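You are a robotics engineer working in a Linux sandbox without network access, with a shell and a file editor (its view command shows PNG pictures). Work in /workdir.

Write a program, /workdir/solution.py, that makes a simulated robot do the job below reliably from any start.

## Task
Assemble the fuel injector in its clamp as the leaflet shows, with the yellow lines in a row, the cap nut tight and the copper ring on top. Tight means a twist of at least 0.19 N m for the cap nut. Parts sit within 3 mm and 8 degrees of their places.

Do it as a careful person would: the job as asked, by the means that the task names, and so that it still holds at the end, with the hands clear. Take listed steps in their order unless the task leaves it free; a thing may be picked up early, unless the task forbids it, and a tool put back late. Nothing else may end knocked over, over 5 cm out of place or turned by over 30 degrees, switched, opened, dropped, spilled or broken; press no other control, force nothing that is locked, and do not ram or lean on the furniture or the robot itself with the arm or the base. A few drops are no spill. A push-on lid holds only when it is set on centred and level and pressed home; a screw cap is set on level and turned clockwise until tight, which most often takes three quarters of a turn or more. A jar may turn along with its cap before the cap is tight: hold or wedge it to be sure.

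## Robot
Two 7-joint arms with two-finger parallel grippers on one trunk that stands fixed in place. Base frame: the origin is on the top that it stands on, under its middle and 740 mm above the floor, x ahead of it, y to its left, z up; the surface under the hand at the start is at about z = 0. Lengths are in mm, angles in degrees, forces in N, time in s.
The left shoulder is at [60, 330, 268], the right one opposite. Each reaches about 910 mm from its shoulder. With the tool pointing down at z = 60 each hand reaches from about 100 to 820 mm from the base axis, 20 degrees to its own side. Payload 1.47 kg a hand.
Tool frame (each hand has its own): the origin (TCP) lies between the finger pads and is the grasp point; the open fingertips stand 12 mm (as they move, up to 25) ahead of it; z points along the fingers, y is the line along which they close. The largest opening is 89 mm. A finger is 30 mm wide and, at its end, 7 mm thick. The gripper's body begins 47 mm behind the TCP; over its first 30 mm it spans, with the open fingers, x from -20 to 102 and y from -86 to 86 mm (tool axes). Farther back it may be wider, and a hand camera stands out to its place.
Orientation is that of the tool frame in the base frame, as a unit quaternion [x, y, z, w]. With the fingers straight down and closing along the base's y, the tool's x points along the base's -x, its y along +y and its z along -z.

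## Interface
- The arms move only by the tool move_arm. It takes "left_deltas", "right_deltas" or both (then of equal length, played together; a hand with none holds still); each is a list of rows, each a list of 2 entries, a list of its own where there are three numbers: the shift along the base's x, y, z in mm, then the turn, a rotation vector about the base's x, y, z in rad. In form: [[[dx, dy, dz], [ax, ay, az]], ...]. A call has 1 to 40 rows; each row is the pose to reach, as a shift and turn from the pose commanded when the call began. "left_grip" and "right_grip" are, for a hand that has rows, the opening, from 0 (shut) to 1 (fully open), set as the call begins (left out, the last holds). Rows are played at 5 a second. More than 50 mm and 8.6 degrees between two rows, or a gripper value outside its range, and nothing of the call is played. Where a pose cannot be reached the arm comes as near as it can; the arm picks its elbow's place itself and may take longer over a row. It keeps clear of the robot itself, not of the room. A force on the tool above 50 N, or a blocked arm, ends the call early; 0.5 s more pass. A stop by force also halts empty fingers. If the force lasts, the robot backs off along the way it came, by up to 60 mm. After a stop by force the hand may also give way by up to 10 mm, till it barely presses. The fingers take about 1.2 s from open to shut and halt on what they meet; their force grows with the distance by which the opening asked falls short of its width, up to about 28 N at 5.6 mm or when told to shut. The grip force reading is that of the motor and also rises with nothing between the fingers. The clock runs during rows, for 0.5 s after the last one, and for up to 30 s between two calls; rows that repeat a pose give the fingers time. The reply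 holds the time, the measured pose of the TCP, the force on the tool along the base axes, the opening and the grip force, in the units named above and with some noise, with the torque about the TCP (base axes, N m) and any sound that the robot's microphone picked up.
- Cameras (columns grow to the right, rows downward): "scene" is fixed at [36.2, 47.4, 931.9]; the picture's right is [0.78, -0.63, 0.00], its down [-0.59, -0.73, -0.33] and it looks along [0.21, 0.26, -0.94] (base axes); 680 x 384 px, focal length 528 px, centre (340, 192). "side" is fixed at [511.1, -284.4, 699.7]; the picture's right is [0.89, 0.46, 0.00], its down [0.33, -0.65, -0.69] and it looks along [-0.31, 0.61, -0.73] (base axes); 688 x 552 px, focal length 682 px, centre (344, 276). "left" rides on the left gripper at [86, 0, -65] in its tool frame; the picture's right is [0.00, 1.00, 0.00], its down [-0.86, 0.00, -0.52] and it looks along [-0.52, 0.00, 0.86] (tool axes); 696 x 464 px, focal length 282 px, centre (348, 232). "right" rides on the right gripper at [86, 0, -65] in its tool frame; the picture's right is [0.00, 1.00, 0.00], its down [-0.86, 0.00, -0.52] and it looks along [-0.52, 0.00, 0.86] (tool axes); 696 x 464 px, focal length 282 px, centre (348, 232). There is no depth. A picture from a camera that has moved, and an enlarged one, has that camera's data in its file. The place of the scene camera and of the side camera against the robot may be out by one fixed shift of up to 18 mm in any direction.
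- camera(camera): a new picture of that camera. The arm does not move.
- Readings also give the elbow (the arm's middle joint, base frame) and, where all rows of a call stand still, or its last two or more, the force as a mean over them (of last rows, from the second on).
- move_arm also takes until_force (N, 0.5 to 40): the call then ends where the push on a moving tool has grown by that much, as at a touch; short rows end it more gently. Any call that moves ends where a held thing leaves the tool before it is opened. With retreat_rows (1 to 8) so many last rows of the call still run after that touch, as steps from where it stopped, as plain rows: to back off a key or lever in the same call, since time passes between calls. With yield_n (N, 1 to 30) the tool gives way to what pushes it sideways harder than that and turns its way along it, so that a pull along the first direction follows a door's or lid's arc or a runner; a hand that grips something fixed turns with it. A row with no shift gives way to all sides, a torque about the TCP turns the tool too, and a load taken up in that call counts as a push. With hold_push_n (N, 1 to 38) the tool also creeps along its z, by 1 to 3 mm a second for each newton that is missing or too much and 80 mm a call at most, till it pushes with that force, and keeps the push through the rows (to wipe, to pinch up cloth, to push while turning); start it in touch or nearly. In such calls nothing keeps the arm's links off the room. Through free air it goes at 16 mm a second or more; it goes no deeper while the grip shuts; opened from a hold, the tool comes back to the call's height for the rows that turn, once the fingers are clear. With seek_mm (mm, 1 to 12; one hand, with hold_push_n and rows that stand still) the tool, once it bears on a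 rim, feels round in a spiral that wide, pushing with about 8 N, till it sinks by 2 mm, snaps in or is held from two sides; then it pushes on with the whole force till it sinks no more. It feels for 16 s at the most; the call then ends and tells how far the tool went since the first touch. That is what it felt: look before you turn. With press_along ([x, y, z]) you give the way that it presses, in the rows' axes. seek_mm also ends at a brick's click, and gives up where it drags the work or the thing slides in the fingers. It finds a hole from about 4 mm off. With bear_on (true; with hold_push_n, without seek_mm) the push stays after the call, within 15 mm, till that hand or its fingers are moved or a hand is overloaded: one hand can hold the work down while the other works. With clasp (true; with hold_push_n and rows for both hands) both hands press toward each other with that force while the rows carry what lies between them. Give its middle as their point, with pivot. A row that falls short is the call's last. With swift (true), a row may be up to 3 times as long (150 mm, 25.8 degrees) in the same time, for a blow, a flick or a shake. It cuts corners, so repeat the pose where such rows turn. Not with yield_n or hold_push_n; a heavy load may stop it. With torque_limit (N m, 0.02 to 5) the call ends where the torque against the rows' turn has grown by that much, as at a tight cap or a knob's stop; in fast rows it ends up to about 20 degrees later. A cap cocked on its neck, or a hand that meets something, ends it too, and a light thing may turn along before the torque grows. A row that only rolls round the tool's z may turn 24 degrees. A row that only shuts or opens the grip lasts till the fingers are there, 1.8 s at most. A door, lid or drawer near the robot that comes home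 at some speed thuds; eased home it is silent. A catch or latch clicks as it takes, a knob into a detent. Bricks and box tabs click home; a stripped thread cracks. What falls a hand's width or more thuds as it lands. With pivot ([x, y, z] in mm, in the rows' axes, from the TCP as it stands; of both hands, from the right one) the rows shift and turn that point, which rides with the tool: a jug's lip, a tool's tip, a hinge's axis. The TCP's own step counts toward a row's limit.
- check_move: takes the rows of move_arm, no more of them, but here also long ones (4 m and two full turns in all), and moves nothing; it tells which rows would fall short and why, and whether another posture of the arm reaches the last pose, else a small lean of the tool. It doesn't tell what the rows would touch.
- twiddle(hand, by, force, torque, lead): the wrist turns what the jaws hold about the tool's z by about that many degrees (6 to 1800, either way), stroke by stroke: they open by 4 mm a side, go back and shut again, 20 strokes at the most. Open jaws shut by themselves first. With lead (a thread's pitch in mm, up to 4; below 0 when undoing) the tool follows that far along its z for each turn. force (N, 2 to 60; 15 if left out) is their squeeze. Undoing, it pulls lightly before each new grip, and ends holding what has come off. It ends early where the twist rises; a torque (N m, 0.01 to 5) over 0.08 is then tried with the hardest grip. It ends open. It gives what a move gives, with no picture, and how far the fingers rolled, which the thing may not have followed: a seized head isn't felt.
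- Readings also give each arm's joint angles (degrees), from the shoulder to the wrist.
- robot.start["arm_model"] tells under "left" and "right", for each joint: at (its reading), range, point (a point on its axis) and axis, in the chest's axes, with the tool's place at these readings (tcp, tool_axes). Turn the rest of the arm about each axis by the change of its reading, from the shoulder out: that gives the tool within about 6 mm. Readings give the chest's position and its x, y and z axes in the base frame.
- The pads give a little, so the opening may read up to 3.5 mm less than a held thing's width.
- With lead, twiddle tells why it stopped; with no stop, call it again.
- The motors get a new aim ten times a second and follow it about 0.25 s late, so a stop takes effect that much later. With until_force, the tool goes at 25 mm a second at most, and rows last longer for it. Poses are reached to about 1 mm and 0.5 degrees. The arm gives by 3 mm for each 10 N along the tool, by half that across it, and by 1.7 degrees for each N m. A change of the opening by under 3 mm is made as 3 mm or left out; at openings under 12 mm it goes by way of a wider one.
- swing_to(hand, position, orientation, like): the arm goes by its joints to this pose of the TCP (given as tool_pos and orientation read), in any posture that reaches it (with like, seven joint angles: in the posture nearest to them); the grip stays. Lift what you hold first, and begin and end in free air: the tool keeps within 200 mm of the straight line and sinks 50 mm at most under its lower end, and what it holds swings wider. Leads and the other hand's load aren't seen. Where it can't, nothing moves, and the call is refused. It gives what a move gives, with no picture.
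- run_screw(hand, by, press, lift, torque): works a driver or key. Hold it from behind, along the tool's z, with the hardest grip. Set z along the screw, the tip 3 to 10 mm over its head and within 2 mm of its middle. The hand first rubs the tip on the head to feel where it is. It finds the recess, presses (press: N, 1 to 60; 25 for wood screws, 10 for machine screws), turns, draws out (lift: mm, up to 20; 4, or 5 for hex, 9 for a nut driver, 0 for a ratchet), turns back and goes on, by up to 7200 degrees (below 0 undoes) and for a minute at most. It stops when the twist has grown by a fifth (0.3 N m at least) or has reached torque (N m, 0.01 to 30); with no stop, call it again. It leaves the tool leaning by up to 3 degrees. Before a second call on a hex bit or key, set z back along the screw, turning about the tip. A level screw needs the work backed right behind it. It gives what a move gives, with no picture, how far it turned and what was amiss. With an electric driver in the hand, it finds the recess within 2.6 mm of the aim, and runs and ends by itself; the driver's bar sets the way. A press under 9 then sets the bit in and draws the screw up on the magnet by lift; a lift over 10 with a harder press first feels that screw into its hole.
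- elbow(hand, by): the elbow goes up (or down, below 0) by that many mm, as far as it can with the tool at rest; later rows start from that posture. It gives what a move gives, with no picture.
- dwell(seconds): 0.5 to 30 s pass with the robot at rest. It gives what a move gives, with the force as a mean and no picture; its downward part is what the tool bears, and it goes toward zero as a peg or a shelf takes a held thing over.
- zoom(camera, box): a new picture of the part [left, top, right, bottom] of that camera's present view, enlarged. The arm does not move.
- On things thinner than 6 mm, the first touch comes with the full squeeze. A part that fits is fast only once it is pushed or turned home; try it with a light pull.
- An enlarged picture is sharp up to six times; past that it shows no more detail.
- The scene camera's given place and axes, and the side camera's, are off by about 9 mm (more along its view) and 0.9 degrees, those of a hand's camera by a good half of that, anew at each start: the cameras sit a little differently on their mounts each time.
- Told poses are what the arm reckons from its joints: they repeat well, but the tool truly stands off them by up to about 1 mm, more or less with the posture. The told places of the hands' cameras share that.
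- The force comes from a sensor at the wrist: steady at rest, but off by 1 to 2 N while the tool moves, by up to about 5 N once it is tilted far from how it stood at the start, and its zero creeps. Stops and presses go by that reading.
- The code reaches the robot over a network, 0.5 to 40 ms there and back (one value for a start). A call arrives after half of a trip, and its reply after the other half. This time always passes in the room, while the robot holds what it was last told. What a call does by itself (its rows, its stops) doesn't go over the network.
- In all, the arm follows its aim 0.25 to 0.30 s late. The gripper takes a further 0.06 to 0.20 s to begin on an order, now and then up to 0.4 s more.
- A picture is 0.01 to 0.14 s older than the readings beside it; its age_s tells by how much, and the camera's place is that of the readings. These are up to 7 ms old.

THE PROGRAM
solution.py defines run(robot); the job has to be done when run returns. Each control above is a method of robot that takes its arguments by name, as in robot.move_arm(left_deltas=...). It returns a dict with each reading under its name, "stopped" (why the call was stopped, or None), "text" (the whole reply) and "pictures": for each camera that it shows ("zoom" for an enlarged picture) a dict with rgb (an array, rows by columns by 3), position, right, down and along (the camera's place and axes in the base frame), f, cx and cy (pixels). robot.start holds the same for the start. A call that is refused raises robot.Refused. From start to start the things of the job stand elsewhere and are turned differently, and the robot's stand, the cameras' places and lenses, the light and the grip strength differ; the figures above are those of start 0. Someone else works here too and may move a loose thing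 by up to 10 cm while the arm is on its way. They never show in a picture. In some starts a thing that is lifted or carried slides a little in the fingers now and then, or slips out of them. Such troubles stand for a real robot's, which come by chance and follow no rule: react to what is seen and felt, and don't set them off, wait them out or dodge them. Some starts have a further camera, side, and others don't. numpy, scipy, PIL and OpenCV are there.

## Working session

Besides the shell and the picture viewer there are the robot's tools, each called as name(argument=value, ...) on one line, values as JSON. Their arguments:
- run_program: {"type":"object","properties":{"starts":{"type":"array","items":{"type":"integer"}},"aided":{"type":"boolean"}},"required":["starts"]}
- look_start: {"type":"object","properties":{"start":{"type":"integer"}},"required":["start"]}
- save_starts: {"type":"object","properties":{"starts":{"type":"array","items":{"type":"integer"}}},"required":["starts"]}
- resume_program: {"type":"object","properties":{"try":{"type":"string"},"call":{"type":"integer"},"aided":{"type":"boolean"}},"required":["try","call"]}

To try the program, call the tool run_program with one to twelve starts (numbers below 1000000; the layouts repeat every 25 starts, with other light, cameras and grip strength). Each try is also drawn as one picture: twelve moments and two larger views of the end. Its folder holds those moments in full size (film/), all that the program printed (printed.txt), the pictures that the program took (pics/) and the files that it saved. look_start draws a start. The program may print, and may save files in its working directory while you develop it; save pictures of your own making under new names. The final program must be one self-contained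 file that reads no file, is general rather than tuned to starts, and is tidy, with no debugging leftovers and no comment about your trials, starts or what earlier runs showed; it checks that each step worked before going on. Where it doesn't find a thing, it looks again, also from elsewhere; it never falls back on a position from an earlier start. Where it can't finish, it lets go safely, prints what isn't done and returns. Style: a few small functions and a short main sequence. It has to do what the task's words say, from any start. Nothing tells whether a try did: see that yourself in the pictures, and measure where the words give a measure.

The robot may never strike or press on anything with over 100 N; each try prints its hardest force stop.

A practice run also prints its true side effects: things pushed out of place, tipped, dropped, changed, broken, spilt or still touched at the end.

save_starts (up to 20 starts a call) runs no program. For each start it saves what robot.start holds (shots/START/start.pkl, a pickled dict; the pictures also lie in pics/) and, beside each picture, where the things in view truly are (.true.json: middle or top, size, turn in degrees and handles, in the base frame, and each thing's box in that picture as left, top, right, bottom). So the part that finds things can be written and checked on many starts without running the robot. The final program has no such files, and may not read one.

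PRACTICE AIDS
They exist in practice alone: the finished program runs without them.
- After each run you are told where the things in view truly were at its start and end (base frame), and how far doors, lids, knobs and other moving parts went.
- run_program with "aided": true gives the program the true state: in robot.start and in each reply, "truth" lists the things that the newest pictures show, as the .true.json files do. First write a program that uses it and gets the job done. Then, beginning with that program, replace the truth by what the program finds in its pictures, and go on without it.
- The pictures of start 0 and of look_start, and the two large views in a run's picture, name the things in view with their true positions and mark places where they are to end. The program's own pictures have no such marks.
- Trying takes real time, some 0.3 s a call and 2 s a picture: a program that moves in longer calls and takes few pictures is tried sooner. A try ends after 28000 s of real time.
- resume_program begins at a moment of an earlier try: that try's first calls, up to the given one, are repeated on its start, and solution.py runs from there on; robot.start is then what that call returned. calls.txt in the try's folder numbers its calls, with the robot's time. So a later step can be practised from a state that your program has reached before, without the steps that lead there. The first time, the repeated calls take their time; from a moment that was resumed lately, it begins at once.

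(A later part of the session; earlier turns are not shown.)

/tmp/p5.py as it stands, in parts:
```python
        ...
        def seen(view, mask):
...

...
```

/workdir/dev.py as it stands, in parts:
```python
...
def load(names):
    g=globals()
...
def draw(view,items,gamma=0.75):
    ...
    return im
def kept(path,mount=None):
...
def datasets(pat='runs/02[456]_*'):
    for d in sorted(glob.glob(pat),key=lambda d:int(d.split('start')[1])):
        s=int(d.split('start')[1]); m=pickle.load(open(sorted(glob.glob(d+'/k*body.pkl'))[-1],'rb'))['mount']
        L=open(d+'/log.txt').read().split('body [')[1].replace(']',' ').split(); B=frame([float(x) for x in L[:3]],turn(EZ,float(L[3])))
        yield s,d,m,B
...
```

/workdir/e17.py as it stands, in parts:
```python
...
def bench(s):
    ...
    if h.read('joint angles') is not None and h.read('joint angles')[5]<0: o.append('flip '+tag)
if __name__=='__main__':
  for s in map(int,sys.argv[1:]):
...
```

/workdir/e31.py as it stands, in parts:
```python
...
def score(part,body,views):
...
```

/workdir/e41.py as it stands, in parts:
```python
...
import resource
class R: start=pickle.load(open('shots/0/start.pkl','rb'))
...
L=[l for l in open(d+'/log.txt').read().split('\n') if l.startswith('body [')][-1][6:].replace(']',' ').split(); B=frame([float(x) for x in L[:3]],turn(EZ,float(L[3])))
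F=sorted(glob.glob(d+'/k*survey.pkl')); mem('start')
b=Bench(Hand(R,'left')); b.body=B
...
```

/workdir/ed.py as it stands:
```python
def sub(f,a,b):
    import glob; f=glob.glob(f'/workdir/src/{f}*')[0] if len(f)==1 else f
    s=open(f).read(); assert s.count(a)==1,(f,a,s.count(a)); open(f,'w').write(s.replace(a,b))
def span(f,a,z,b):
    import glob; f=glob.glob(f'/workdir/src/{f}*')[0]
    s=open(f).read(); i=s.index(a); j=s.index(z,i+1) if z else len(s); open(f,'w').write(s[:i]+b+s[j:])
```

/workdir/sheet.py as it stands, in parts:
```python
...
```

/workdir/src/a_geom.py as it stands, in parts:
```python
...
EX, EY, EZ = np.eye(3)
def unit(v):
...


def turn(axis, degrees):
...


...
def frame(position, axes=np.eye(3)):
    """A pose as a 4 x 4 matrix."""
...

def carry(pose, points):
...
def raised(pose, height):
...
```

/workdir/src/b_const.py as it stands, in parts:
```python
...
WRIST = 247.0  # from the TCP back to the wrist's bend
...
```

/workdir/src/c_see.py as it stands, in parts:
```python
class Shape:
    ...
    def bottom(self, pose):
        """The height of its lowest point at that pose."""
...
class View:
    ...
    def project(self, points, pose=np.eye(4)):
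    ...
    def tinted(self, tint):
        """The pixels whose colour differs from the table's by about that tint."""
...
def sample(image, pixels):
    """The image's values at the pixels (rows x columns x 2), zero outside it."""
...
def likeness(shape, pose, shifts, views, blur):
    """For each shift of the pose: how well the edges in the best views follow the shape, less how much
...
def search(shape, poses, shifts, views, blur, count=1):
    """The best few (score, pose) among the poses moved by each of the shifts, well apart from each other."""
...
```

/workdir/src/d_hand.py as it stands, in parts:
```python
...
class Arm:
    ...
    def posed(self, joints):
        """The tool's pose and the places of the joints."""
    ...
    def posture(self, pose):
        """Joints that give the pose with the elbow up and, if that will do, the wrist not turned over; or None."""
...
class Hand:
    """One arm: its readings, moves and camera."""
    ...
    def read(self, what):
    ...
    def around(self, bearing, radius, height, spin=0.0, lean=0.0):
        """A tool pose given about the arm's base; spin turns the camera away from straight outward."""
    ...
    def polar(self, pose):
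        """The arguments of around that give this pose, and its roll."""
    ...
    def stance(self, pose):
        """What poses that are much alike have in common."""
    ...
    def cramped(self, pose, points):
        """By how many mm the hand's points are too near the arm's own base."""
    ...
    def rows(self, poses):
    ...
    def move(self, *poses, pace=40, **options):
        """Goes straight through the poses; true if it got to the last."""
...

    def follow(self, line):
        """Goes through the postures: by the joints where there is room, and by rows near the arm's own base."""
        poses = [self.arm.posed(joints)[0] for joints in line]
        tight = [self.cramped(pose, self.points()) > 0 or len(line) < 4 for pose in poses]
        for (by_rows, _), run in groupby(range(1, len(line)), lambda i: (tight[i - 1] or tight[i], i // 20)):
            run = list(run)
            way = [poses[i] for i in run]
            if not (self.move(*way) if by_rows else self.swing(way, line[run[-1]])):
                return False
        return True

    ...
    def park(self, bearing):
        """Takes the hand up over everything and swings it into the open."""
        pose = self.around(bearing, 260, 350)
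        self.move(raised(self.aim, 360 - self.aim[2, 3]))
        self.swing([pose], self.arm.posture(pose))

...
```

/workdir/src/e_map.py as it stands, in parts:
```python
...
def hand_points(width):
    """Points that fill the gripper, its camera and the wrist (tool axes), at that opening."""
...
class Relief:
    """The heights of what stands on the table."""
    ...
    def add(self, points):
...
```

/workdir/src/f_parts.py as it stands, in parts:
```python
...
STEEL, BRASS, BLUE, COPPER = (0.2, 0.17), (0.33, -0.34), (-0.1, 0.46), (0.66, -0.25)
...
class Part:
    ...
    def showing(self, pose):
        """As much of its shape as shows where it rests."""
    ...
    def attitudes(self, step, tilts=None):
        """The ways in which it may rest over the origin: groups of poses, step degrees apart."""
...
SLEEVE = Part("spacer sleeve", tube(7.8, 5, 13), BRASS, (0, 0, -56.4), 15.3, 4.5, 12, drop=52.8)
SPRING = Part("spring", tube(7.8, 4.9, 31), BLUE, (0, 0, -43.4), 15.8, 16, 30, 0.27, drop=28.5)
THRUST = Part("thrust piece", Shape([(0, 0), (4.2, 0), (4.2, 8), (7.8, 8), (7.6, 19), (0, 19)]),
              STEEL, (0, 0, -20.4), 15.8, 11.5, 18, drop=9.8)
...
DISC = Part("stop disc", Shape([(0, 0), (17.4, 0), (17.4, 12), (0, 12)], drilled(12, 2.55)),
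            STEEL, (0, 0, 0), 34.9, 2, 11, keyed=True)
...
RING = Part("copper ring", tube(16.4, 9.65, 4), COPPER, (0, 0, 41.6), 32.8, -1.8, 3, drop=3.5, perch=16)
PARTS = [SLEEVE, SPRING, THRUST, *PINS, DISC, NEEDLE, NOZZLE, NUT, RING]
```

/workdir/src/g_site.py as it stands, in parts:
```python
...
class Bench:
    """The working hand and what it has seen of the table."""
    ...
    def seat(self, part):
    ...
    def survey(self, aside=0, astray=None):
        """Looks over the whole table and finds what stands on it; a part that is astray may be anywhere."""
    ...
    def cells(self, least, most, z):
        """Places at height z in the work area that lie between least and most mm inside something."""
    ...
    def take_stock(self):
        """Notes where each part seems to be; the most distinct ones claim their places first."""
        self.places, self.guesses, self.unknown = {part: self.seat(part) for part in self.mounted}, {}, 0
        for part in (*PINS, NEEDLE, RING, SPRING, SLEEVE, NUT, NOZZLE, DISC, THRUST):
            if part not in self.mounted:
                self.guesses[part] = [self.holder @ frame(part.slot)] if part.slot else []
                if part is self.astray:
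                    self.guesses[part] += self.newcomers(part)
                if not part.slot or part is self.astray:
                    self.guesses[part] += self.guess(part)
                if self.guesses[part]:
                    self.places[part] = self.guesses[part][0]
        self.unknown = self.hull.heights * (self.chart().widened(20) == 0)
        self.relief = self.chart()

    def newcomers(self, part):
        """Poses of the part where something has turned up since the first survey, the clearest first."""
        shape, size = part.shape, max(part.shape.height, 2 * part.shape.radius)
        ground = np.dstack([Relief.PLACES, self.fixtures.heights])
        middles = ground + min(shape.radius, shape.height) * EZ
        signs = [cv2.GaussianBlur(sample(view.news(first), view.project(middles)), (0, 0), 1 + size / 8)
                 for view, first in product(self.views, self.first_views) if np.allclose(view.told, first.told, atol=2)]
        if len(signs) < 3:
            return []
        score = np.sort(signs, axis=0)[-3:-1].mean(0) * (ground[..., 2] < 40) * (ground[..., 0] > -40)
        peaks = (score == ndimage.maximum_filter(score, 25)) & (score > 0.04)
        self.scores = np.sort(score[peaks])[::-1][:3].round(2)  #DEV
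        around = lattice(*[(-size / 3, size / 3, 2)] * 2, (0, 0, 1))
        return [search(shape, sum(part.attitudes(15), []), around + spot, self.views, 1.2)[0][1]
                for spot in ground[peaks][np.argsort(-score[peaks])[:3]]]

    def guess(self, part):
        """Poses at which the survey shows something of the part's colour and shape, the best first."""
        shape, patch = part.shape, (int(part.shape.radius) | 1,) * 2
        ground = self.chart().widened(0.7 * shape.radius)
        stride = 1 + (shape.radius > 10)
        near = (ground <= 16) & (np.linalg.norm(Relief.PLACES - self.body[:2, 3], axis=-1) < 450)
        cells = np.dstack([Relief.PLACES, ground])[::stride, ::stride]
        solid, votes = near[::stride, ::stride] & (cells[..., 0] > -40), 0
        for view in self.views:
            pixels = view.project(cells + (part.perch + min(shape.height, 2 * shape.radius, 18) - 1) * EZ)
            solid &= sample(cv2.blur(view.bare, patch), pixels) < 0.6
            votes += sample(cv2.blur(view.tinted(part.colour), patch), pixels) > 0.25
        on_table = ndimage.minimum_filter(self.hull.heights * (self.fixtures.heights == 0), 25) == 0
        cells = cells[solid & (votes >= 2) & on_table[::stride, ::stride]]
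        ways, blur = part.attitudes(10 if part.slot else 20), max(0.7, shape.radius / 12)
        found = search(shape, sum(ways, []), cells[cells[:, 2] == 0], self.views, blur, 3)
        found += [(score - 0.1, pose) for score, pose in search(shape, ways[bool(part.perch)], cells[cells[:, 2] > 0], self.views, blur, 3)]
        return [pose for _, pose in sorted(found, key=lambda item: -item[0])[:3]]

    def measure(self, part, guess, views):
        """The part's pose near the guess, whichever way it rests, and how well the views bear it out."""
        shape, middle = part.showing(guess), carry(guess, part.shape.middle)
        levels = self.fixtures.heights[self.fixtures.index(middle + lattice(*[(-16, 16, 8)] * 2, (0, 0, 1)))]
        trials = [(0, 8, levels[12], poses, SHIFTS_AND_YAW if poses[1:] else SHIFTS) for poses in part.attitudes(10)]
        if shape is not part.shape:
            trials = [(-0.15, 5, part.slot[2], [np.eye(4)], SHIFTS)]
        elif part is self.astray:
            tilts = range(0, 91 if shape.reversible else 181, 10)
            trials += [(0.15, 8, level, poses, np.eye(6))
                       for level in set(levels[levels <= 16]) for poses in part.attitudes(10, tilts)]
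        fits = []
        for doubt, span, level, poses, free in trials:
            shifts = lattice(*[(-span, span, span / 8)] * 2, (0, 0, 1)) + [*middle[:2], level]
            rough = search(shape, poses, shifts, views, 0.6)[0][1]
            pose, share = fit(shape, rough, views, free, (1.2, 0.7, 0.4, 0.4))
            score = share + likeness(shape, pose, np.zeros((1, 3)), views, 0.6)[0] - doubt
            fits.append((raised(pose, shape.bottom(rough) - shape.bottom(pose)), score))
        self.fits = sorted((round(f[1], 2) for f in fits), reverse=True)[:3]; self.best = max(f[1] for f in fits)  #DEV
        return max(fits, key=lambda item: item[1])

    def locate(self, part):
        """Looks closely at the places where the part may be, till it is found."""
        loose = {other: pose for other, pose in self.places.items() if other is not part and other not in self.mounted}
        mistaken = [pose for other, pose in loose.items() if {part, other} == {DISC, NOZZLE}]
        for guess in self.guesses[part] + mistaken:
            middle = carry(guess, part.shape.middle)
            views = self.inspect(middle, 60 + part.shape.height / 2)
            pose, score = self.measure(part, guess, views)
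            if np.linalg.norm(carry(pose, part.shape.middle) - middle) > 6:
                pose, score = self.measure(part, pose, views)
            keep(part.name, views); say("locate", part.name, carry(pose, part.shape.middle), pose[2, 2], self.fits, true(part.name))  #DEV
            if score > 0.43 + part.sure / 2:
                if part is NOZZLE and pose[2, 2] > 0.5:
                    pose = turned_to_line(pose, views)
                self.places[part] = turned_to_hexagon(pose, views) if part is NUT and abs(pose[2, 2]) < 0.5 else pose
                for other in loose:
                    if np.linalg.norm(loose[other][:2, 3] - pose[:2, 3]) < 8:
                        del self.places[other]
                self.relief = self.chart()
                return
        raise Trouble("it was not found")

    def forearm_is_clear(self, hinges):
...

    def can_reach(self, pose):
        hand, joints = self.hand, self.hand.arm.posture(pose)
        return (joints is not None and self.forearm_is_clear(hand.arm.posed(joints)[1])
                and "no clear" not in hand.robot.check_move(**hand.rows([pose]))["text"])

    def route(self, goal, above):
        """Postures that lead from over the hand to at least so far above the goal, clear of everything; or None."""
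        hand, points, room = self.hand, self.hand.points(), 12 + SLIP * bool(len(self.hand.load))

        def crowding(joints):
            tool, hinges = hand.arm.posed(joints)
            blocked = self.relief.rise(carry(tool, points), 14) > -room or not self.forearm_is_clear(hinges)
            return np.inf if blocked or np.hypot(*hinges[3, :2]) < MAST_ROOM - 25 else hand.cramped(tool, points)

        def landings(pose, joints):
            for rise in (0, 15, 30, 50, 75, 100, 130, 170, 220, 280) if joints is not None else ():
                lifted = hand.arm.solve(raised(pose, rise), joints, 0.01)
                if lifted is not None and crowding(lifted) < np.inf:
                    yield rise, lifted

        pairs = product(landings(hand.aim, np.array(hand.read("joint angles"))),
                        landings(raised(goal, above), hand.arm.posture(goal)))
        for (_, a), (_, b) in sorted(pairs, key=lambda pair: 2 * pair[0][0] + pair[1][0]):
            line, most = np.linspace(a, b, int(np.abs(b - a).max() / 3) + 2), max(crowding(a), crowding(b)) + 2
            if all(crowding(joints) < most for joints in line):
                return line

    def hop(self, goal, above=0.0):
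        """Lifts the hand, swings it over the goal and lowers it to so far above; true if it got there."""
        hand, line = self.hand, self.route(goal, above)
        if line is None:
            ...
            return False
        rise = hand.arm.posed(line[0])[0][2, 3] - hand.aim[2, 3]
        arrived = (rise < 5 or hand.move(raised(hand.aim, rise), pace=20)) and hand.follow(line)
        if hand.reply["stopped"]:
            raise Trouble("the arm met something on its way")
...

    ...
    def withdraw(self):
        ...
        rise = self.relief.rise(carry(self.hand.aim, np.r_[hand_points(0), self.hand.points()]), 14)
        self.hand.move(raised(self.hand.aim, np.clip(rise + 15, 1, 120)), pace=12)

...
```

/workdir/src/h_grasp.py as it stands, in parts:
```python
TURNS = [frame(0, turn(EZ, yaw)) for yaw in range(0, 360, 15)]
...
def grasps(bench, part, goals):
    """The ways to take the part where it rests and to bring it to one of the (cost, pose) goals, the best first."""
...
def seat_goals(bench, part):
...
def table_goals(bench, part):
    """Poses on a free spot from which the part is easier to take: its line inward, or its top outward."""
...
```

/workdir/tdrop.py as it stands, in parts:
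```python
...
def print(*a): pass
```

```bash
cd /workdir && ./ev 102 114 91 93 94 95 96 99 | grep -v "SLID.*dowel pin \[[^]]* -[0-9]\.[0-9 ]\]"; ./lg 170 91 | grep -A9 "locate stop disc"; ./lg 170 94 | grep "locate copper"; ./lg 170 99 | grep -A3 "locate stop disc"
```

```text
== 102: 2 1 1 1 1 1 1 1 1 1 real 586.03 445
== 114: 1 1 1 1 1 1 1 3 1 1 real 637.02 488
== 91: 1 1 0 5 1 1 0 0 1 0 2 1 1 1 1 real 1205.95 810
 SLID 68 spacer sleeve [ 0.1 -0.2 -2.6] tilt 0 z 169.3
TROUBLE thrust piece it is no longer where it was [-27.9 511.1 56.7 -47.1 0.1 0.1] 27.8 T507 141 8 t90 y6 123
 NOROUTE [-16. 347. 169. 45. -0. 0.] [ 95. 230. 330. 0. 20. 0.] [ 15. -19. 1. 147. 0. 53. 45.]
 NOROUTE [-16. 270. 280. 0. -0. 0.] [ 95. 230. 330. 0. 20. 0.] [ 16. -42. 0. 144. 0. 78. -0.]
 NOROUTE [ 50. 270. 280. 0. -0. 0.] [ 95. 230. 330. 0. 20. 0.] [-50. -42. 0. 144. 0. 78. 0.]
 SHORT 200 [ 3.7 -1.2 -0.1 0.2 -0.1 -2. ] [-12. 344. 114. -87. 99. 0.] [ -31. 40. 4. 125. 57. 106. -166.] 1.3 0]|chest position: [0.1 -0.2 268]|chest 
TROUBLE thrust piece it would not go in [-24.2 490.9 56.2 -58.4 8.9 -0. ] 23.7 T506 141 8 t90 y7 211
 SLID 402 dowel pin [ 0.3 -0.6 16.3] tilt 1 z 59.7
 SLID 403 dowel pin [ 0.2 0.2 11.6] tilt 0 z 71.3
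 STOP 403 move_arm stopped in row 1 left hand: the held thing left the tool; the commanded pose is now the measured one
TROUBLE dowel pin it slipped out of the fingers [ 17.7 265.3 71.3 -2.5 -0.1 0.2] 0.0 T313 411 19 t0 y-131;387 223 105 t1 y-151 403
 NOROUTE [-14. 341. 190. 45. -0. 0.] [ 95. 230. 330. 0. 20. 0.] [ 14. -22. 0. 146. 0. 57. 45.]
 NOROUTE [-14. 270. 280. 0. -0. 0.] [ 95. 230. 330. 0. 20. 0.] [ 14. -42. 0. 144. 0. 78. -0.]
 NOROUTE [ 50. 270. 280. 0. -0. 0.] [ 95. 230. 330. 0. 20. 0.] [-50. -42. 0. 144. 0. 78. 0.]
 SLID 454 dowel pin [ 0.3 -0.5 16.4] tilt 1 z 59.8
 SLID 455 dowel pin [-0.2 0.1 11.7] tilt 1 z 71.5
 STOP 455 move_arm stopped in row 1 left hand: the held thing left the tool; the commanded pose is now the measured one
TROUBLE dowel pin it slipped out of the fingers [ 18.1 274.1 71.5 11.8 -0.1 0. ] 0.0 T313 411 19 t1 y-142 455
 SLID 575 stop disc [ 96.7 -108.2 169.3] tilt 19 z 201.2
 SOUND 575 thud
 STOP 575 swing_to stopped left hand: the held thing left the tool; the commanded pose is now the measured one
TROUBLE stop disc it slipped out of the fingers [-13.7 393. 201.2 -1.1 -0.1 0.2] 6.7 T563 317 11 t161 y119 575
 NOROUTE [-16. 347. 182. 45. -0. 0.] [ 95. 230. 330. 0. 20. 0.] [ 14. -21. 2. 145. 1. 55. 45.]
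 NOROUTE [-16. 270. 280. 0. -0. 0.] [ 95. 230. 330. 0. 20. 0.] [ 16. -42. 0. 144. 0. 78. -0.]
 NOROUTE [ 50. 270. 280. 0. -0. 0.] [ 95. 230. 330. 0. 20. 0.] [-50. -42. -0. 144. 0. 78. 0.]
== 93: 1 1 1 1 1 3 1 1 1 1 real 613.2 445
== 94: 1 1 1 1 1 1 1 1 1 0 0 1 real 767.41 550
 SLID 247 dowel pin [-0. 0. -3.] tilt 0 z 126.5
TROUBLE copper ring it was not found [ -3.9 228.6 212.4 44.8 -0.1 0. ] 88.8 T245 59 18 t0 y-67 423
TROUBLE copper ring it was not found [ 10.7 263.9 133.3 45. 0.1 0.1] 88.8 T245 59 18 t0 y-67 480
== 95: 1 1 1 1 1 1 1 1 1 1 real 614.4 459
== 96: 1 1 1 1 1 1 1 1 1 1 real 638.33 479
== 99: 1 1 1 1 1 0 0 1 1 1 1 1 real 888.56 576
 SHORT 271 [ 0.1 -0.6 -50.4 0.1 -0.1 -0. ] [-16. 106. 54. -9. -27. 0.] [ 20. -44. 0. 173. -2. 78. -4.] 0 -40]|chest position: [-0.2 0.1 268.1]|chest a
 STOP 274 move_arm stopped in row 11 left hand: the arm was blocked; the commanded pose is now the measured one
TROUBLE stop disc the arm met something on its way [-16.7 134.1 89.7 -7.8 -23.6 0.4] 46.8 T160 301 6 t0 y139 274
 NOROUTE [ 23. 590. 303. -75. -0. 0.] [ 23. 590. 303. 75. -0. 0.] [-22. 24. -1. 74. 0. 83. -75.]
 NOROUTE [ 23. 590. 303. 75. -0. 0.] [ 18. 580. 306. 45. -0. 0.] [-21. 24. -2. 74. 1. 83. 74.]
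 NOROUTE [ 28. 592. 303. -120. -0. 0.] [ 28. 592. 960. 45. -0. 0.] [ -30. 24. 3. 73. -1. 83. -120.]
 NOROUTE [ 28. 270. 280. 0. -0. 0.] [ 28. 592. 960. 45. -0. 0.] [-28. -42. 0. 144. 0. 78. -0.]
 NOROUTE [ 28. 270. 280. 0. -0. 0.] [ 28. 592. 960. 45. -0. 0.] [-28. -42. 0. 144. 0. 78. -0.]
TROUBLE stop disc the fingers cannot get at it [ 27.7 269.7 280.4 -0. -0.1 0. ] 47.3 T160 301 6 t0 y139 342
 SHORT 395 [ 0.5 -0.2 4.7 0. 0. 0.1] [-17. 109. 47. -9. -36. 0.] [ 21. -15. 0. 170. -3. 61. -2.] t position: [-0.2 0.1 268.1]|chest axes: [[1 0 0] [0 
 SHORT 396 [ 0.1 0. 100.1 0. 0. 0. ] [-17. 109. 142. -9. -36. -0.] [ 21. -15. 0. 170. -3. 61. -2.] t position: [-0.2 0.1 268.1]|chest axes: [[1 0 0] [
 SHORT 397 [ 0. 0. 50. 0. 0. 0.] [-17. 109. 92. -9. -36. -0.] [ 21. -15. 0. 170. -3. 61. -2.] t position: [-0.2 0.1 268.1]|chest axes: [[1 0 0] [0 1 0
 SHORT 398 [ 0. 0. 317.8 0. 0. 0. ] [-17. 109. 360. -9. -36. -0.] [ 21. -15. 0. 170. -3. 61. -2.] t position: [-0.2 0.1 268.1]|chest axes: [[1 0 0] [0
locate stop disc [515.2 258.2 6. ] 1.0 [1.59] T515 258 6 t0 y102
 hover 0.97 [-0.2 0.4] [ -8.9 460.7 27. -114.3 -0. 0. ] [51.7 -0. 0. ] 8.37
 gripped 34.8 [-0.3 0. -0.1 -0. -0.2 -0. ] [-0.1 -0.2 0.4] 570
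 SLID 575 stop disc [ 96.7 -108.2 169.3] tilt 19 z 201.2
 SOUND 575 thud
 STOP 575 swing_to stopped left hand: the held thing left the tool; the commanded pose is now the measured one
TROUBLE stop disc it slipped out of the fingers [-13.7 393. 201.2 -1.1 -0.1 0.2] 6.7 T563 317 11 t161 y119 575
 set 0.32 [-0.5 -0.2 -0.5] [0.1 0.1] T567 325 6 t180 y71 585
 NOROUTE [-16. 347. 182. 45. -0. 0.] [ 95. 230. 330. 0. 20. 0.] [ 14. -21. 2. 145. 1. 55. 45.]
 NOROUTE [-16. 270. 280. 0. -0. 0.] [ 95. 230. 330. 0. 20. 0.] [ 16. -42. 0. 144. 0. 78. -0.]
--
locate stop disc [567.3 325.7 6. ] 1.0 [1.65 1.5 1.5] T567 325 6 t180 y71
 hover 0.96 [ 0.3 -0.1] [ -0.1 498.7 27. 161. -0. 0. ] [-173.1 -0. 0. ] 35.57
 gripped 34.8 [-0.1 -0. -0.1 -0. 0. 0. ] [0.1 0 0.2] 624
 entry [393.5 234. 130.8] T393 234 131 t180 y81 636
 peck [ 0.1 0.2 17. ] T393 234 124 t180 y81
 peck [-0. 0.3 0.8] T393 234 108 t180 y81
 set 1.97 [ 0.1 -0.1 0.2] [0.2 0.1] T393 234 106 t180 y80 651
locate nozzle needle [342. 450.7 30.9] 1.0 [1.05] T342 451 31 t0 y-126
 hover 0.6 [-0. -0.1] [ 23.2 306.8 52.6 6.8 -0. 0. ] [ 6.7 -0. 0. ] 0.65
 gripped 8.1 [ 0.4 0. 0. 0. -0.1 -0. ] [0 -0.3 0.1] 666
locate copper ring [252.9 432.3 2. ] 1.0 [-0.04 -0.07 -0.11] T245 59 18 t0 y-67
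locate copper ring [294.6 313.8 118. ] 1.0 [0.49 0.44] T245 59 18 t0 y-67
locate copper ring [317.9 373.6 15.9] 0.39 [0.43 0.2 0.19] T245 59 18 t0 y-67
locate copper ring [244.3 58.8 18. ] 1.0 [1.75 0.75 0.73] T245 59 18 t0 y-67
locate stop disc [160.7 300.8 6. ] 1.0 [1.56] T160 301 6 t0 y139
 SHORT 271 [ 0.1 -0.6 -50.4 0.1 -0.1 -0. ] [-16. 106. 54. -9. -27. 0.] [ 20. -44. 0. 173. -2. 78. -4.] 0 -40]|chest position: [-0.2 0.1 268.1]|chest axes: [[1 0 0] [0 1 0
 REFUSED 273 [-16. 106. 69. -9. -27. -0.] [ 21. -36. 0. 176. -2. 67. -3.] [ 16. -42. -0. 144. -0. 78. 0.]
 STOP 274 move_arm stopped in row 11 left hand: the arm was blocked; the commanded pose is now the measured one
--
locate stop disc [605.4 565.9 18.1] 0.14 [0.19 0.19 0.18] T160 301 6 t0 y139
 NOROUTE [ 23. 590. 303. 75. -0. 0.] [ 18. 580. 306. 45. -0. 0.] [-21. 24. -2. 74. 1. 83. 74.]
locate stop disc [599.4 492.5 18.3] -0.21 [0.48 0.2 0.03] T160 301 6 t0 y139
 NOROUTE [ 28. 592. 303. -120. -0. 0.] [ 28. 592. 960. 45. -0. 0.] [ -30. 24. 3. 73. -1. 83. -120.]
 NOROUTE [ 28. 270. 280. 0. -0. 0.] [ 28. 592. 960. 45. -0. 0.] [-28. -42. 0. 144. 0. 78. -0.]
 NOROUTE [ 28. 270. 280. 0. -0. 0.] [ 28. 592. 960. 45. -0. 0.] [-28. -42. 0. 144. 0. 78. -0.]
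locate stop disc [574.8 593.8 18.3] 0.24 [0.93 0.7 0.69] T160 301 6 t0 y139
TROUBLE stop disc the fingers cannot get at it [ 27.7 269.7 280.4 -0. -0.1 0. ] 47.3 T160 301 6 t0 y139 342
 set 0.29 [0.3 0.2 1.6] [0.1 0. ] T160 301 6 t0 y139 352
locate stop disc [160.4 301. 6. ] 1.0 [1.56 1.42 1.42] T160 301 6 t0 y139
 hover 0.88 [-0.4 0.1] [-16.6 109.4 31. -9.2 -36. 0. ] [110.1 -36. 0. ] 41.99
 gripped 34.8 [-0.4 -0. -0. 0. 0. 0. ] [0 0.3 0.1] 393
 SHORT 395 [ 0.5 -0.2 4.7 0. 0. 0.1] [-17. 109. 47. -9. -36. 0.] [ 21. -15. 0. 170. -3. 61. -2.] t position: [-0.2 0.1 268.1]|chest axes: [[1 0 0] [0 1 0] [0 0 1]]|stops 
```

```bash
cd /workdir; python - <<'E'
import dev; dev.load('abcdefgh'); from dev import *
F=sorted(glob.glob('runs/041_start91/k*stop-disc.pkl'))+sorted(glob.glob('runs/041_start99/k*stop-disc.pkl'))[3:4]
ims=[np.hstack([cv2.resize(draw(v,[]),(522,348)) for v in (kept(f)['views']*2)[:2]]) for f in F]
cv2.imwrite('v/a.png',np.vstack(ims))
E
```

```text
(no output)
```

View /workdir/v/a.png

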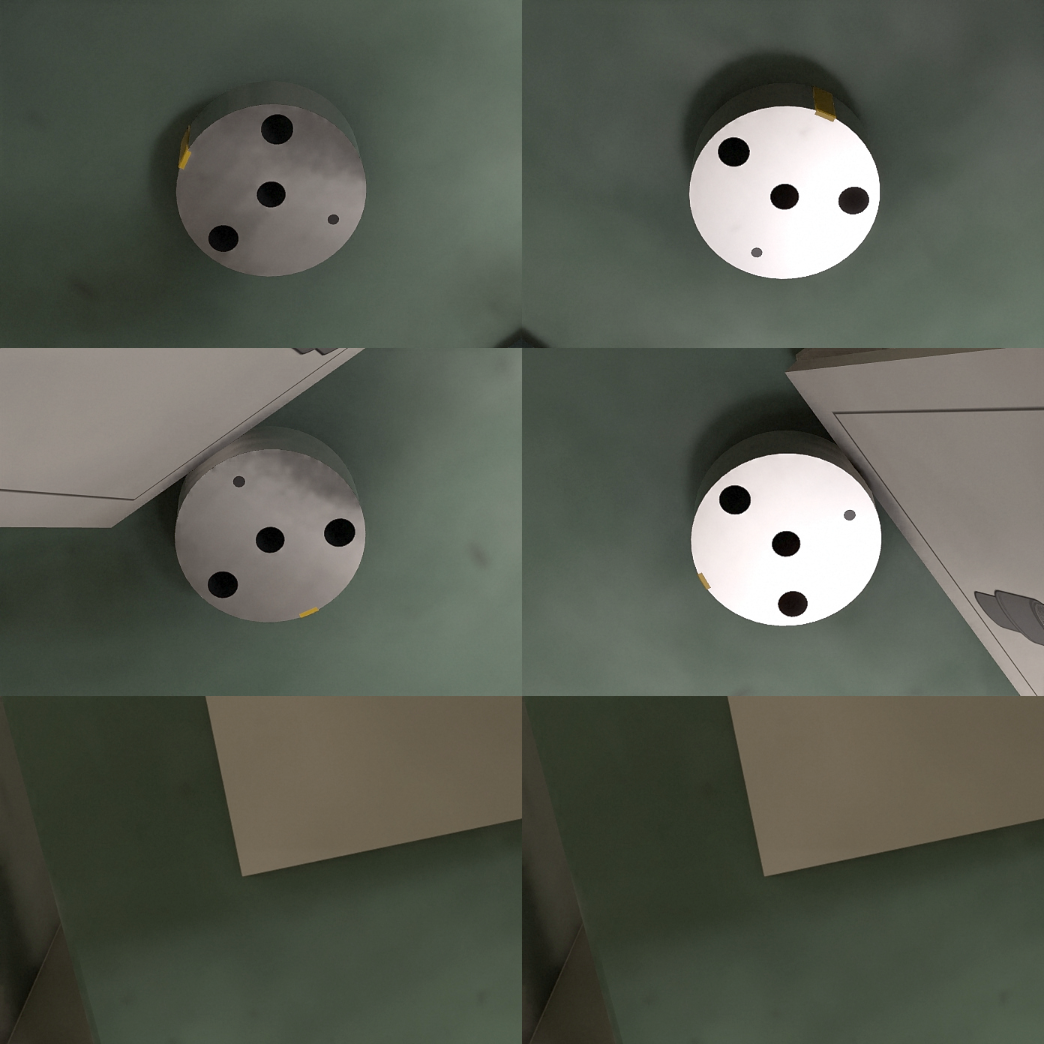

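```bash
cd /workdir && cat > e42.py <<'E'
# replay all surveys of runs; print guesses for the astray part (or all parts in first survey that miss)
import dev; dev.load('abcdefgh'); from dev import *
np.set_printoptions(precision=2)
class R: start=pickle.load(open('shots/0/start.pkl','rb'))
def body(d):
    L=[l for l in open(d+'/log.txt').read().split('\n') if l.startswith('body [')][-1][6:].replace(']',' ').split(); return frame([float(x) for x in L[:3]],turn(EZ,float(L[3])))
def dist(k,part,g): return int(np.linalg.norm((np.array([t['centre'] for t in k['truth'][part.name]])-carry(g,part.shape.middle))[:,:2],axis=1).min())
if __name__=='__main__':
  for d in sys.argv[1:]:
    d=glob.glob('runs/'+d.replace(':','_start'))[0]; b=Bench(Hand(R,'left')); b.body=body(d); o=[]; seen=set(); last=None
    for f in sorted(glob.glob(d+'/k*.pkl')):
        if 'grip' in f: last=pickle.load(open(f,'rb'))['part']
        if 'survey' not in f: continue
        k=pickle.load(open(f,'rb')); i=k.get('part',last) if b.first_views else None
        if i in seen: continue
        seen.add(i); k=kept(f); part=None if i is None else PARTS[i]; b.pictures=lambda *a: k['views']; b.mounted=PARTS[:i or 0]
        b.survey(0,part)
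        for p in [part] if part else PARTS:
            D=[dist(k,p,g) for g in b.guesses[p]]
            if part or not D or D[0]>8: o.append('%s%s %s'%('*'*(not part),p.name[-6:],' '.join('%d/%d'%(x,100*likeness(p.showing(g),g,np.zeros((1,3)),b.views,1.0)[0]) for x,g in zip(D,b.guesses[p])))+(' n'+'.'.join('%d'%(100*x) for x in b.scores) if part else ''))
    print(d[5:],' | '.join(o),flush=True)
E
timeout 570 ./par e42.py 041:91 041:99 041:94 040:90 040:75 040:89
```

```text
041_start99 p disc 505/10 497/7 521/4 1/43 492/11 306/10 n30.21.17
040_start90 p disc 1/52 314/4 1/52 367/9 264/7 n60.4 | nozzle 2/28 140/12 140/14 2/28 485/14 496/11 n77.12.9
040_start89 ap nut 12/27 121/9 154/9 1/63 324/14 18/12 n36.12.12
041_start91 piece 1/31 1/32 583/19 264/28 n87 | el pin 0/15 116/22 386/20 92/20 n | p disc 1/56 201/14 1/59 583/10 624/11 n86.6
041_start94 * piece 98/39 3/29 311/21 | *r ring | r ring 358/-20 254/10 328/-6 n14.10.9
040_start75 ap nut 1/52 603/11 603/10 2/47 156/14 169/12 n88.25.24
```

```bash
cd /workdir && ./lg 330 99 | grep -A14 "SHORT 395" | sed 's/position: \[-0.2 0.1 268.1\]|chest axes: \[\[1 0 0\] \[0 1 0\] \[0 0 1\]\]//' | cut -c1-200; sed -n '268,277p;393,404p' runs/041_start99/calls.txt | cut -c1-220
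```

```text
 SHORT 395 [ 0.5 -0.2 4.7 0. 0. 0.1] [-17. 109. 47. -9. -36. 0.] [ 21. -15. 0. 170. -3. 61. -2.] t |stops so far: 1
 SHORT 396 [ 0.1 0. 100.1 0. 0. 0. ] [-17. 109. 142. -9. -36. -0.] [ 21. -15. 0. 170. -3. 61. -2.] t |stops so far: 1
 SHORT 397 [ 0. 0. 50. 0. 0. 0.] [-17. 109. 92. -9. -36. -0.] [ 21. -15. 0. 170. -3. 61. -2.] t |stops so far: 1
 SHORT 398 [ 0. 0. 317.8 0. 0. 0. ] [-17. 109. 360. -9. -36. -0.] [ 21. -15. 0. 170. -3. 61. -2.] t |stops so far: 1
 entry [282.4 338.1 131.5] T283 338 131 t0 y-82 404
 peck [ 0.2 -0.3 -0.2] T283 338 106 t0 y-82
 set 1.9 [-0.1 0.7 -0.7] [0.2 0.1] T282 338 106 t0 y-82 415
locate nozzle needle [208.5 549.7 30.9] 1.0 [1.06] T209 550 31 t0 y-78
 hover 0.64 [-0.4 -0.3] [ 55.9 265.2 52.6 4.1 -0. 0. ] [ 6.2 -0. 0. ] 0.63
 gripped 8.1 [ 0.1 -0. 0.1 0. 0.1 -0. ] [-0.5 0.1 0.3] 431
 entry [282. 338.5 151.5] T282 339 151 t0 y-131 441
 peck [ 0.3 -0.2 0.3] T283 338 127 t0 y-131
 set 1.71 [0.4 0.3 0.1] [0. 0.] T283 338 127 t0 y-131 452
locate nozzle [161. 414.5 30. ] 1.0 [1.1 0.25 0.2] T161 414 30 t0 y118
 hover 0.67 [-0.1 -0.1] [ 40.3 135.1 50.4 18.7 -18. 0. ] [-143.2 -18. 0. ] 24.55
268 325.8 s check_move
269 327.9 s swing_to
270 329.0 s swing_to
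271 329.9 s move_arm
272 331.5 s swing_to
273 332.3 s move_arm
274 337.0 s move_arm
275 338.0 s move_arm
276 338.8 s move_arm
277 341.1 s swing_to
393 565.9 s move_arm
394 566.0 s zoom
395 567.2 s move_arm
396 568.2 s move_arm
397 569.2 s move_arm
398 570.0 s move_arm
399 571.5 s swing_to
400 573.6 s swing_to
401 574.5 s swing_to
402 575.3 s move_arm
403 577.3 s move_arm
404 577.3 s zoom
```

```bash
cd /workdir && python - <<'E'
from e17 import *
np.set_printoptions(precision=0)
b=bench(24); h=b.hand; print(R.start['arm_model']['left']['range'])
def fm(pose):
    x,y,z=carry(np.linalg.inv(pose),h.shoulder); return np.hypot(np.hypot(x,y)-76,z+WRIST)
for lean in (-36,-27,-18,-9,0):
  print(lean,[(z,int(fm(p)),None if (j:=h.arm.posture(p)) is None else int(j[3]),int(h.cramped(p,hand_points(47)))) for z in (31,47,70,104,140) for p in [h.around(-17,108,z,-9,lean)]])
for p in PARTS[:5]: b.places[p]=b.seat(p)
n=0; seen=set()
for g in grasps(b,DISC,seat_goals(b,DISC)+table_goals(b,DISC)):
    k=h.stance(g.pick)
    if k in seen: continue
    seen.add(k); print(int(g.cost),h.polar(g.pick),int(fm(g.pick)),int(h.cramped(g.pick,hand_points(g.opening))),[None if (j:=h.arm.posture(raised(g.pick,z))) is None else int(j[3]) for z in (0,30,60,100)]); n+=1
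    if n>7: break
E
cat e21.py | head -30
```

```text
[[-175.0, 175.0], [-116.0, 118.0], [-175.0, 175.0], [-3.0, 181.0], [-175.0, 175.0], [-95.0, 178.0], [-175.0, 175.0]]
-36 [(31, 191, 169, 0), (47, 192, 169, 0), (70, 196, 168, 0), (104, 207, 166, 0), (140, 223, 163, 0)]
-27 [(31, 152, 177, 0), (47, 155, 176, 0), (70, 161, 175, 0), (104, 176, 172, 0), (140, 197, 168, 0)]
-18 [(31, 113, 157, 1), (47, 117, None, 1), (70, 126, None, 1), (104, 145, 178, 1), (140, 171, 173, 1)]
-9 [(31, 73, None, 15), (47, 79, 164, 15), (70, 91, 163, 15), (104, 116, 162, 15), (140, 146, 178, 15)]
0 [(31, 33, 171, 28), (47, 41, 171, 28), (70, 58, 170, 28), (104, 88, 168, 28), (140, 123, 164, 28)]
31 [-16. 106.  32. -10. -27.   0.] 151 0 [177, 176, 174, 170]
41 [-16. 110.  32. -10. -36.  -0.] 192 0 [169, 169, 167, 164]
49 [-17. 109.  32. -24. -27.  -0.] 148 2 [178, 176, 174, 170]
50 [-17. 110.  32. -24. -36.   0.] 188 2 [170, 169, 168, 164]
59 [-16. 108.  31.   5. -18.   0.] 114 0 [None, None, 178, 174]
61 [-16. 108.  31. -10. -18.   0.] 113 1 [157, None, 178, 175]
71 [-18. 110.  32. -38. -36.   0.] 178 7 [172, 171, 169, 166]
78 [-18. 113.  31. -23. -18.   0.] 114 1 [None, None, 178, 174]
from e17 import *
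import re
D=pickle.load(open('runs/033_start26/reach.pkl','rb')); h=Hand(R,'left'); rs=np.linspace(240,75,34)
def parse(t):
    m=re.search(r'\(row (\d+): (.*?); short by ([\d.]+)',t)
    if not m: return 70,'ok'
    i=int(m[1])-5
    return (rs[i]+min(float(m[3]),5) if i>=0 else 300),('body' if 'body' in m[2] else m[2][:12])
def model(w,z,spin,lean,roll):
    return max([70]+[r for r in np.arange(75,245,2.5) if h.cramped(h.around(0,r,z,spin,lean,roll),hand_points(w))>0])
if __name__=='__main__':
    print([(int(parse(a[5])[0]-parse(b[5])[0])) for a,b in zip(D[:60],D[60:])])
    E=[(parse(d[5])[0]-model(*d[:5]),*parse(d[5]),*d[:5]) for d in D[60:]]
    for k in {e[2] for e in E}: print(k,sum(e[2]==k for e in E),np.percentile([e[0] for e in E if e[2]==k],[0,5,25,50,75,95,100]))
    for e in sorted(E,key=lambda e:-e[0])[:200:6]: print('%d %d %s w%d z%d s%d l%d r%d'%e)
```

```bash
cd /workdir && cat > e43.py <<'E'
from e42 import *
ims=[]
for d in sorted(glob.glob('runs/037_*')+glob.glob('runs/039_*')+glob.glob('runs/04[01]_*')):
    F=sorted(glob.glob(d+'/k*survey.pkl'))
    if not F: continue
    k=kept(F[0]); o=[]
    for part,r in ((RING,13),(SLEEVE,6.4),(SPRING,6.4),(DISC,8),(THRUST,4)):
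        t=k['truth'][part.name][0]; c=np.array(t['centre'])+EZ*part.shape.height/2
        P=c+r*np.array(TURNS)[:,:3,0]; C=[]
        for v in k['views']:
            px=v.project(P)
            if (px>5).all() and (px<[690,330]).all(): C.append(np.median(sample(v.colour,px[None])[0],0)-v.table)
        o.append('%d,%d'%tuple(100*np.median(C,0)[:2]) if C and t['tilt']<20 else '-')
    print(d[5:].replace('_start',':'),'%d,%d,%d'%tuple(100*v.table),' '.join(o),end=' | ')
E
python e43.py
```

```text
037:53 -17,-24,450 60,-21 34,-37 - 20,17 21,16 | 037:57 -18,-20,465 - - -11,43 - 21,12 | 037:58 -18,-28,450 62,-21 - -11,46 19,18 21,15 | 037:59 -14,-23,466 51,-22 38,-33 -12,44 21,15 20,16 | 037:60 -14,-26,452 66,-25 34,-35 -6,46 20,17 21,14 | 037:61 -20,-17,457 69,-25 24,-24 -10,45 20,17 21,14 | 037:72 -16,-17,477 67,-25 33,-35 -3,37 21,13 22,10 | 037:73 -18,-25,462 67,-25 36,-35 -15,47 23,14 23,11 | 039:52 -20,-19,469 64,-26 34,-35 -8,42 21,15 21,15 | 039:63 -14,-22,450 67,-24 39,-38 -16,50 21,16 20,16 | 039:67 -15,-28,437 70,-25 33,-33 -12,47 23,11 19,19 | 039:70 -14,-24,463 64,-26 35,-32 -14,48 21,15 15,20 | 040:75 -19,-14,481 38,-9 30,-28 -14,44 19,14 19,13 | 040:77 -19,-20,459 61,-22 33,-35 -6,40 21,15 20,15 | 040:79 -16,-21,458 57,-18 33,-35 11,26 21,15 20,16 | 040:81 -14,-25,458 60,-25 18,-25 -14,48 15,22 23,10 | 040:87 -12,-25,462 36,-7 32,-29 -11,45 21,13 20,14 | 040:88 -14,-26,453 66,-25 38,-34 -14,48 18,16 20,16 | 040:89 -14,-18,463 67,-26 30,-33 -12,47 20,14 20,14 | 040:90 -19,-18,455 66,-25 36,-35 -10,44 20,16 22,12 | 041:102 -11,-22,472 60,-25 32,-35 -8,45 19,15 16,15 | 041:114 -17,-10,480 58,-27 30,-35 -14,44 20,13 20,12 | 041:91 -16,-16,468 60,-23 35,-40 -16,49 23,11 23,12 | 041:93 -18,-24,450 65,-26 34,-29 -15,47 23,12 23,13 | 041:94 -14,-21,472 46,-16 31,-37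 -11,46 20,15 16,17 | 041:95 -13,-25,460 62,-25 35,-34 -11,45 21,16 14,20 | 041:96 -19,-20,452 49,-14 33,-33 - 21,16 22,13 | 041:99 -18,-19,484 65,-25 26,-28 -12,39 - 21,12 | 
```

```bash
cd /workdir && python - <<'E'
from ed import *
sub('g','''            votes += sample(cv2.blur(view.tinted(part.colour), patch), pixels) > 0.25
''','''            coloured = np.max([view.tinted(tint) for tint in np.linspace(part.colour, STEEL, 5)[:3]], 0)
            votes += sample(cv2.blur(coloured, patch), pixels) > 0.25
''')
span('g','                self.guesses[part] = [self.holder @ frame(part.slot)]','                if self.guesses[part]:','''                found = self.newcomers(part) if part is self.astray else []
                found += self.lookalikes(part) if part is self.astray or not part.slot else []
                self.guesses[part] = [self.holder @ frame(part.slot)] if part.slot else []
                self.guesses[part] += [pose for _, pose in sorted(found, key=lambda item: -item[0])[:4]]
''')
span('g','    def newcomers(','        shape, size','''    def newcomers(self, part):
        """(score, pose) of the part wherever something has turned up since the first survey."""
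''')
span('g','        return [search(shape, sum(part.attitudes(15)','        shape, patch =','''        clearest = np.argsort(-score[peaks])[:3]
        return [(like + 0.3 * sign, pose) for sign, spot in zip(score[peaks][clearest], ground[peaks][clearest])
                for like, pose in search(shape, sum(part.attitudes(15), []), around + spot, self.views, 1.2)]

    def lookalikes(self, part):
        """(score, pose) of the part wherever the survey shows something of its colour and shape."""
''')
span('g','        found = search(shape, sum(ways, [])','    def measure(','''        raised_up = search(shape, ways[bool(part.perch)], cells[cells[:, 2] > 0], self.views, blur, 3)
        return (search(shape, sum(ways, []), cells[cells[:, 2] == 0], self.views, blur, 3)
                + [(score - 0.1, pose) for score, pose in raised_up])

''')
sub('g','''            score = share + likeness(shape, pose, np.zeros((1, 3)), views, 0.6)[0] - doubt
            fits.append((raised(pose, shape.bottom(rough) - shape.bottom(pose)), score))
''','''            sunk = shape.bottom(rough) - shape.bottom(pose)
            doubt += max(0, abs(sunk) - 8) / 40
            fits.append((raised(pose, sunk), share + likeness(shape, pose, np.zeros((1, 3)), views, 0.6)[0] - doubt))
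''')
sub('g','''            if score > 0.43 + part.sure / 2:''','''            if score > 0.43 + part.sure / 2 + 0.3 * (len(views) < 2):''')
span('g','    def can_reach(','    def route(','''    def can_reach(self, pose):
        """Whether the arm gets to the pose; near its own base, the way down to it is checked too."""
        hand, joints = self.hand, self.hand.arm.posture(pose)
        rises = (0, 20, 45) if hand.polar(pose)[1] < 150 else (0,)
        return (joints is not None and self.forearm_is_clear(hand.arm.posed(joints)[1])
                and not any("no clear" in hand.robot.check_move(**hand.rows([raised(pose, rise)]))["text"] for rise in rises))

''')
sub('g','(rise < 5 or hand.move(raised(hand.aim, rise), pace=20))','(rise < 5 or hand.lift(rise, 20))')
sub('g','self.hand.move(raised(self.hand.aim, np.clip(rise + 15, 1, 120)), pace=12)','self.hand.lift(np.clip(rise + 15, 1, 120), 12)')
sub('d','''    def follow(self, line):''','''    def lift(self, height, pace):
        """Goes straight up or, if the arm's own base is in the way, a little outward too; true if it got there."""
        goal, outward = raised(self.aim, height), frame(15 * unit((self.aim[:3, 3] - self.shoulder) * [1, 1, 0]))
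        return (self.move(goal, pace=pace)
                or not self.reply["stopped"] and self.move(outward @ self.aim, outward @ goal, pace=pace))

    def follow(self, line):''')
sub('d','self.move(raised(self.aim, 360 - self.aim[2, 3]))','self.lift(360 - self.aim[2, 3], 40)')
E
python - <<'E'
from e42 import *
d='runs/041_start99'; b=Bench(Hand(R,'left')); b.fixtures=Relief(); b.astray=DISC
k=kept(sorted(glob.glob(d+'/k*stop-disc.pkl'))[3]); print(b.measure(DISC,frame([575,594,0]),k['views'])[1])
E
timeout 500 ./par e42.py 041:94 041:99 037:57 040:87
```

```text
1.0572512703424484
041_start99 p disc 1/43 505/10 497/7 492/11 n30.21.17
040_start87 
041_start94 r ring 1/49 254/10 18/1 17/0 n14.10.9
Traceback most recent call last:
 File "/workdir/e42.py", line 20, in <module>
 if part or not D or D[0]>8: o.append'%s%s %s'%'*'*not part,p.name[-6:],' '.join'%d/%d'%x,100*likenessp.showingg,g,np.zeros1,3,b.views,1.0[0] for x,g in zipD,b.guesses[p]+' n'+'.'.join'%d'%100*x for x in b.scores if part else ''
 ^^^^^^^^
AttributeError: 'Bench' object has no attribute 'scores'
```

```bash
cd /workdir && python - <<'E'
from ed import *
sub('g',' + 0.3 * (len(views) < 2):',':')
sub('g','        elif part is self.astray:\n            tilts','        elif part is self.astray and len(views) > 1:\n            tilts')
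sub('e42.py',"for x in b.scores)","for x in getattr(b,'scores',[]))")
E
timeout 570 ./par e42.py 037:57 039:52 039:63 039:67 039:70
```

```text
(no output)
```

```bash
cd /workdir && cat par; pkill -f e42.py; ./par e42.py 037:57 039:52 039:63 039:67 039:70 > v/e42.txt 2>&1; cat v/e42.txt
```

```text
#!/bin/bash
export OMP_NUM_THREADS=1 OPENBLAS_NUM_THREADS=1
f=$1; shift; a=(); b=(); i=0; for s in "$@"; do if ((i++%2)); then a+=($s); else b+=($s); fi; done
python $f ${a[@]} > o1.txt 2>&1 & python $f ${b[@]} > o2.txt 2>&1; wait; cat o1.txt o2.txt | sed 's/np.float..//g' | tr -s ' ' | tr -d '()'
Still running in the background as job /tmp/bash_jobs.1000/b8528d8683bc (pid 4755).
```

```bash
cd /workdir && sed -E 's/ n[0-9.]*//g' v/e42.txt
```

```text
039_start52 sleeve 1/70 0/69 355/20 544/18 | spring 122/43 121/43 482/25 483/20 | piece 3/22 304/20 1/20 199/30 | el pin 18/14 1/41 149/17 1/41 425/23
039_start67 *el pin 49/21 | sleeve 1/73 1/72 211/32 114/18 | spring 0/60 2/60 551/34 491/26 | piece 2/27 2/25 183/28 167/26 | el pin 49/2 1/38 1/38 228/26 105/25 | el pin 94/7 3/32 3/35 1/29 1/29 | p disc 1/57 1/42 515/9 528/7 |eedle 48/4 4/16 602/20 623/22 194/18 |ozzle 1/36 1/28 193/14 210/13 | aput 1/38 2/41 272/3 14/13 | r ring 0/63 3/51 49/26 307/10
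037_start57ozzle 1/36 267/12 569/11 184/8 | r ring 5/43 4/35 20/0 24/-1
039_start63 sleeve 0/72 2/65 265/39 325/26 | spring 2/39 1/48 236/27 187/21 | piece 517/46 4/17 421/26 504/30 | p disc 1/51 0/46 262/7 269/10 |eedle 100/7 1/33 509/17 545/22 528/20 |ozzle 2/40 1/38 198/20 411/13 | aput 182/24 185/44 20/12 418/13 | r ring 0/64 60/30 5/48 110/18
039_start70 *el pin 49/16 | sleeve 1/48 2/49 254/36 486/19 | spring 0/64 1/64 197/29 234/27 | piece 3/24 5/25 448/17 182/27 | el pin 48/7 2/34 119/25 235/24 171/23 | el pin 66/10 1/33 1/32 1/33 235/24 | p disc 0/49 2/40 294/7 323/6 |eedle 47/2 389/29 3/22 108/19 589/18 |ozzle 1/38 1/21 562/11 16/16 | aput 1/47 439/14 3/26 163/10 | r ring 0/65 2/61 224/11 303/9
```

```bash
cd /workdir && ./mk tdrop.py
```

```text
(no output)
```

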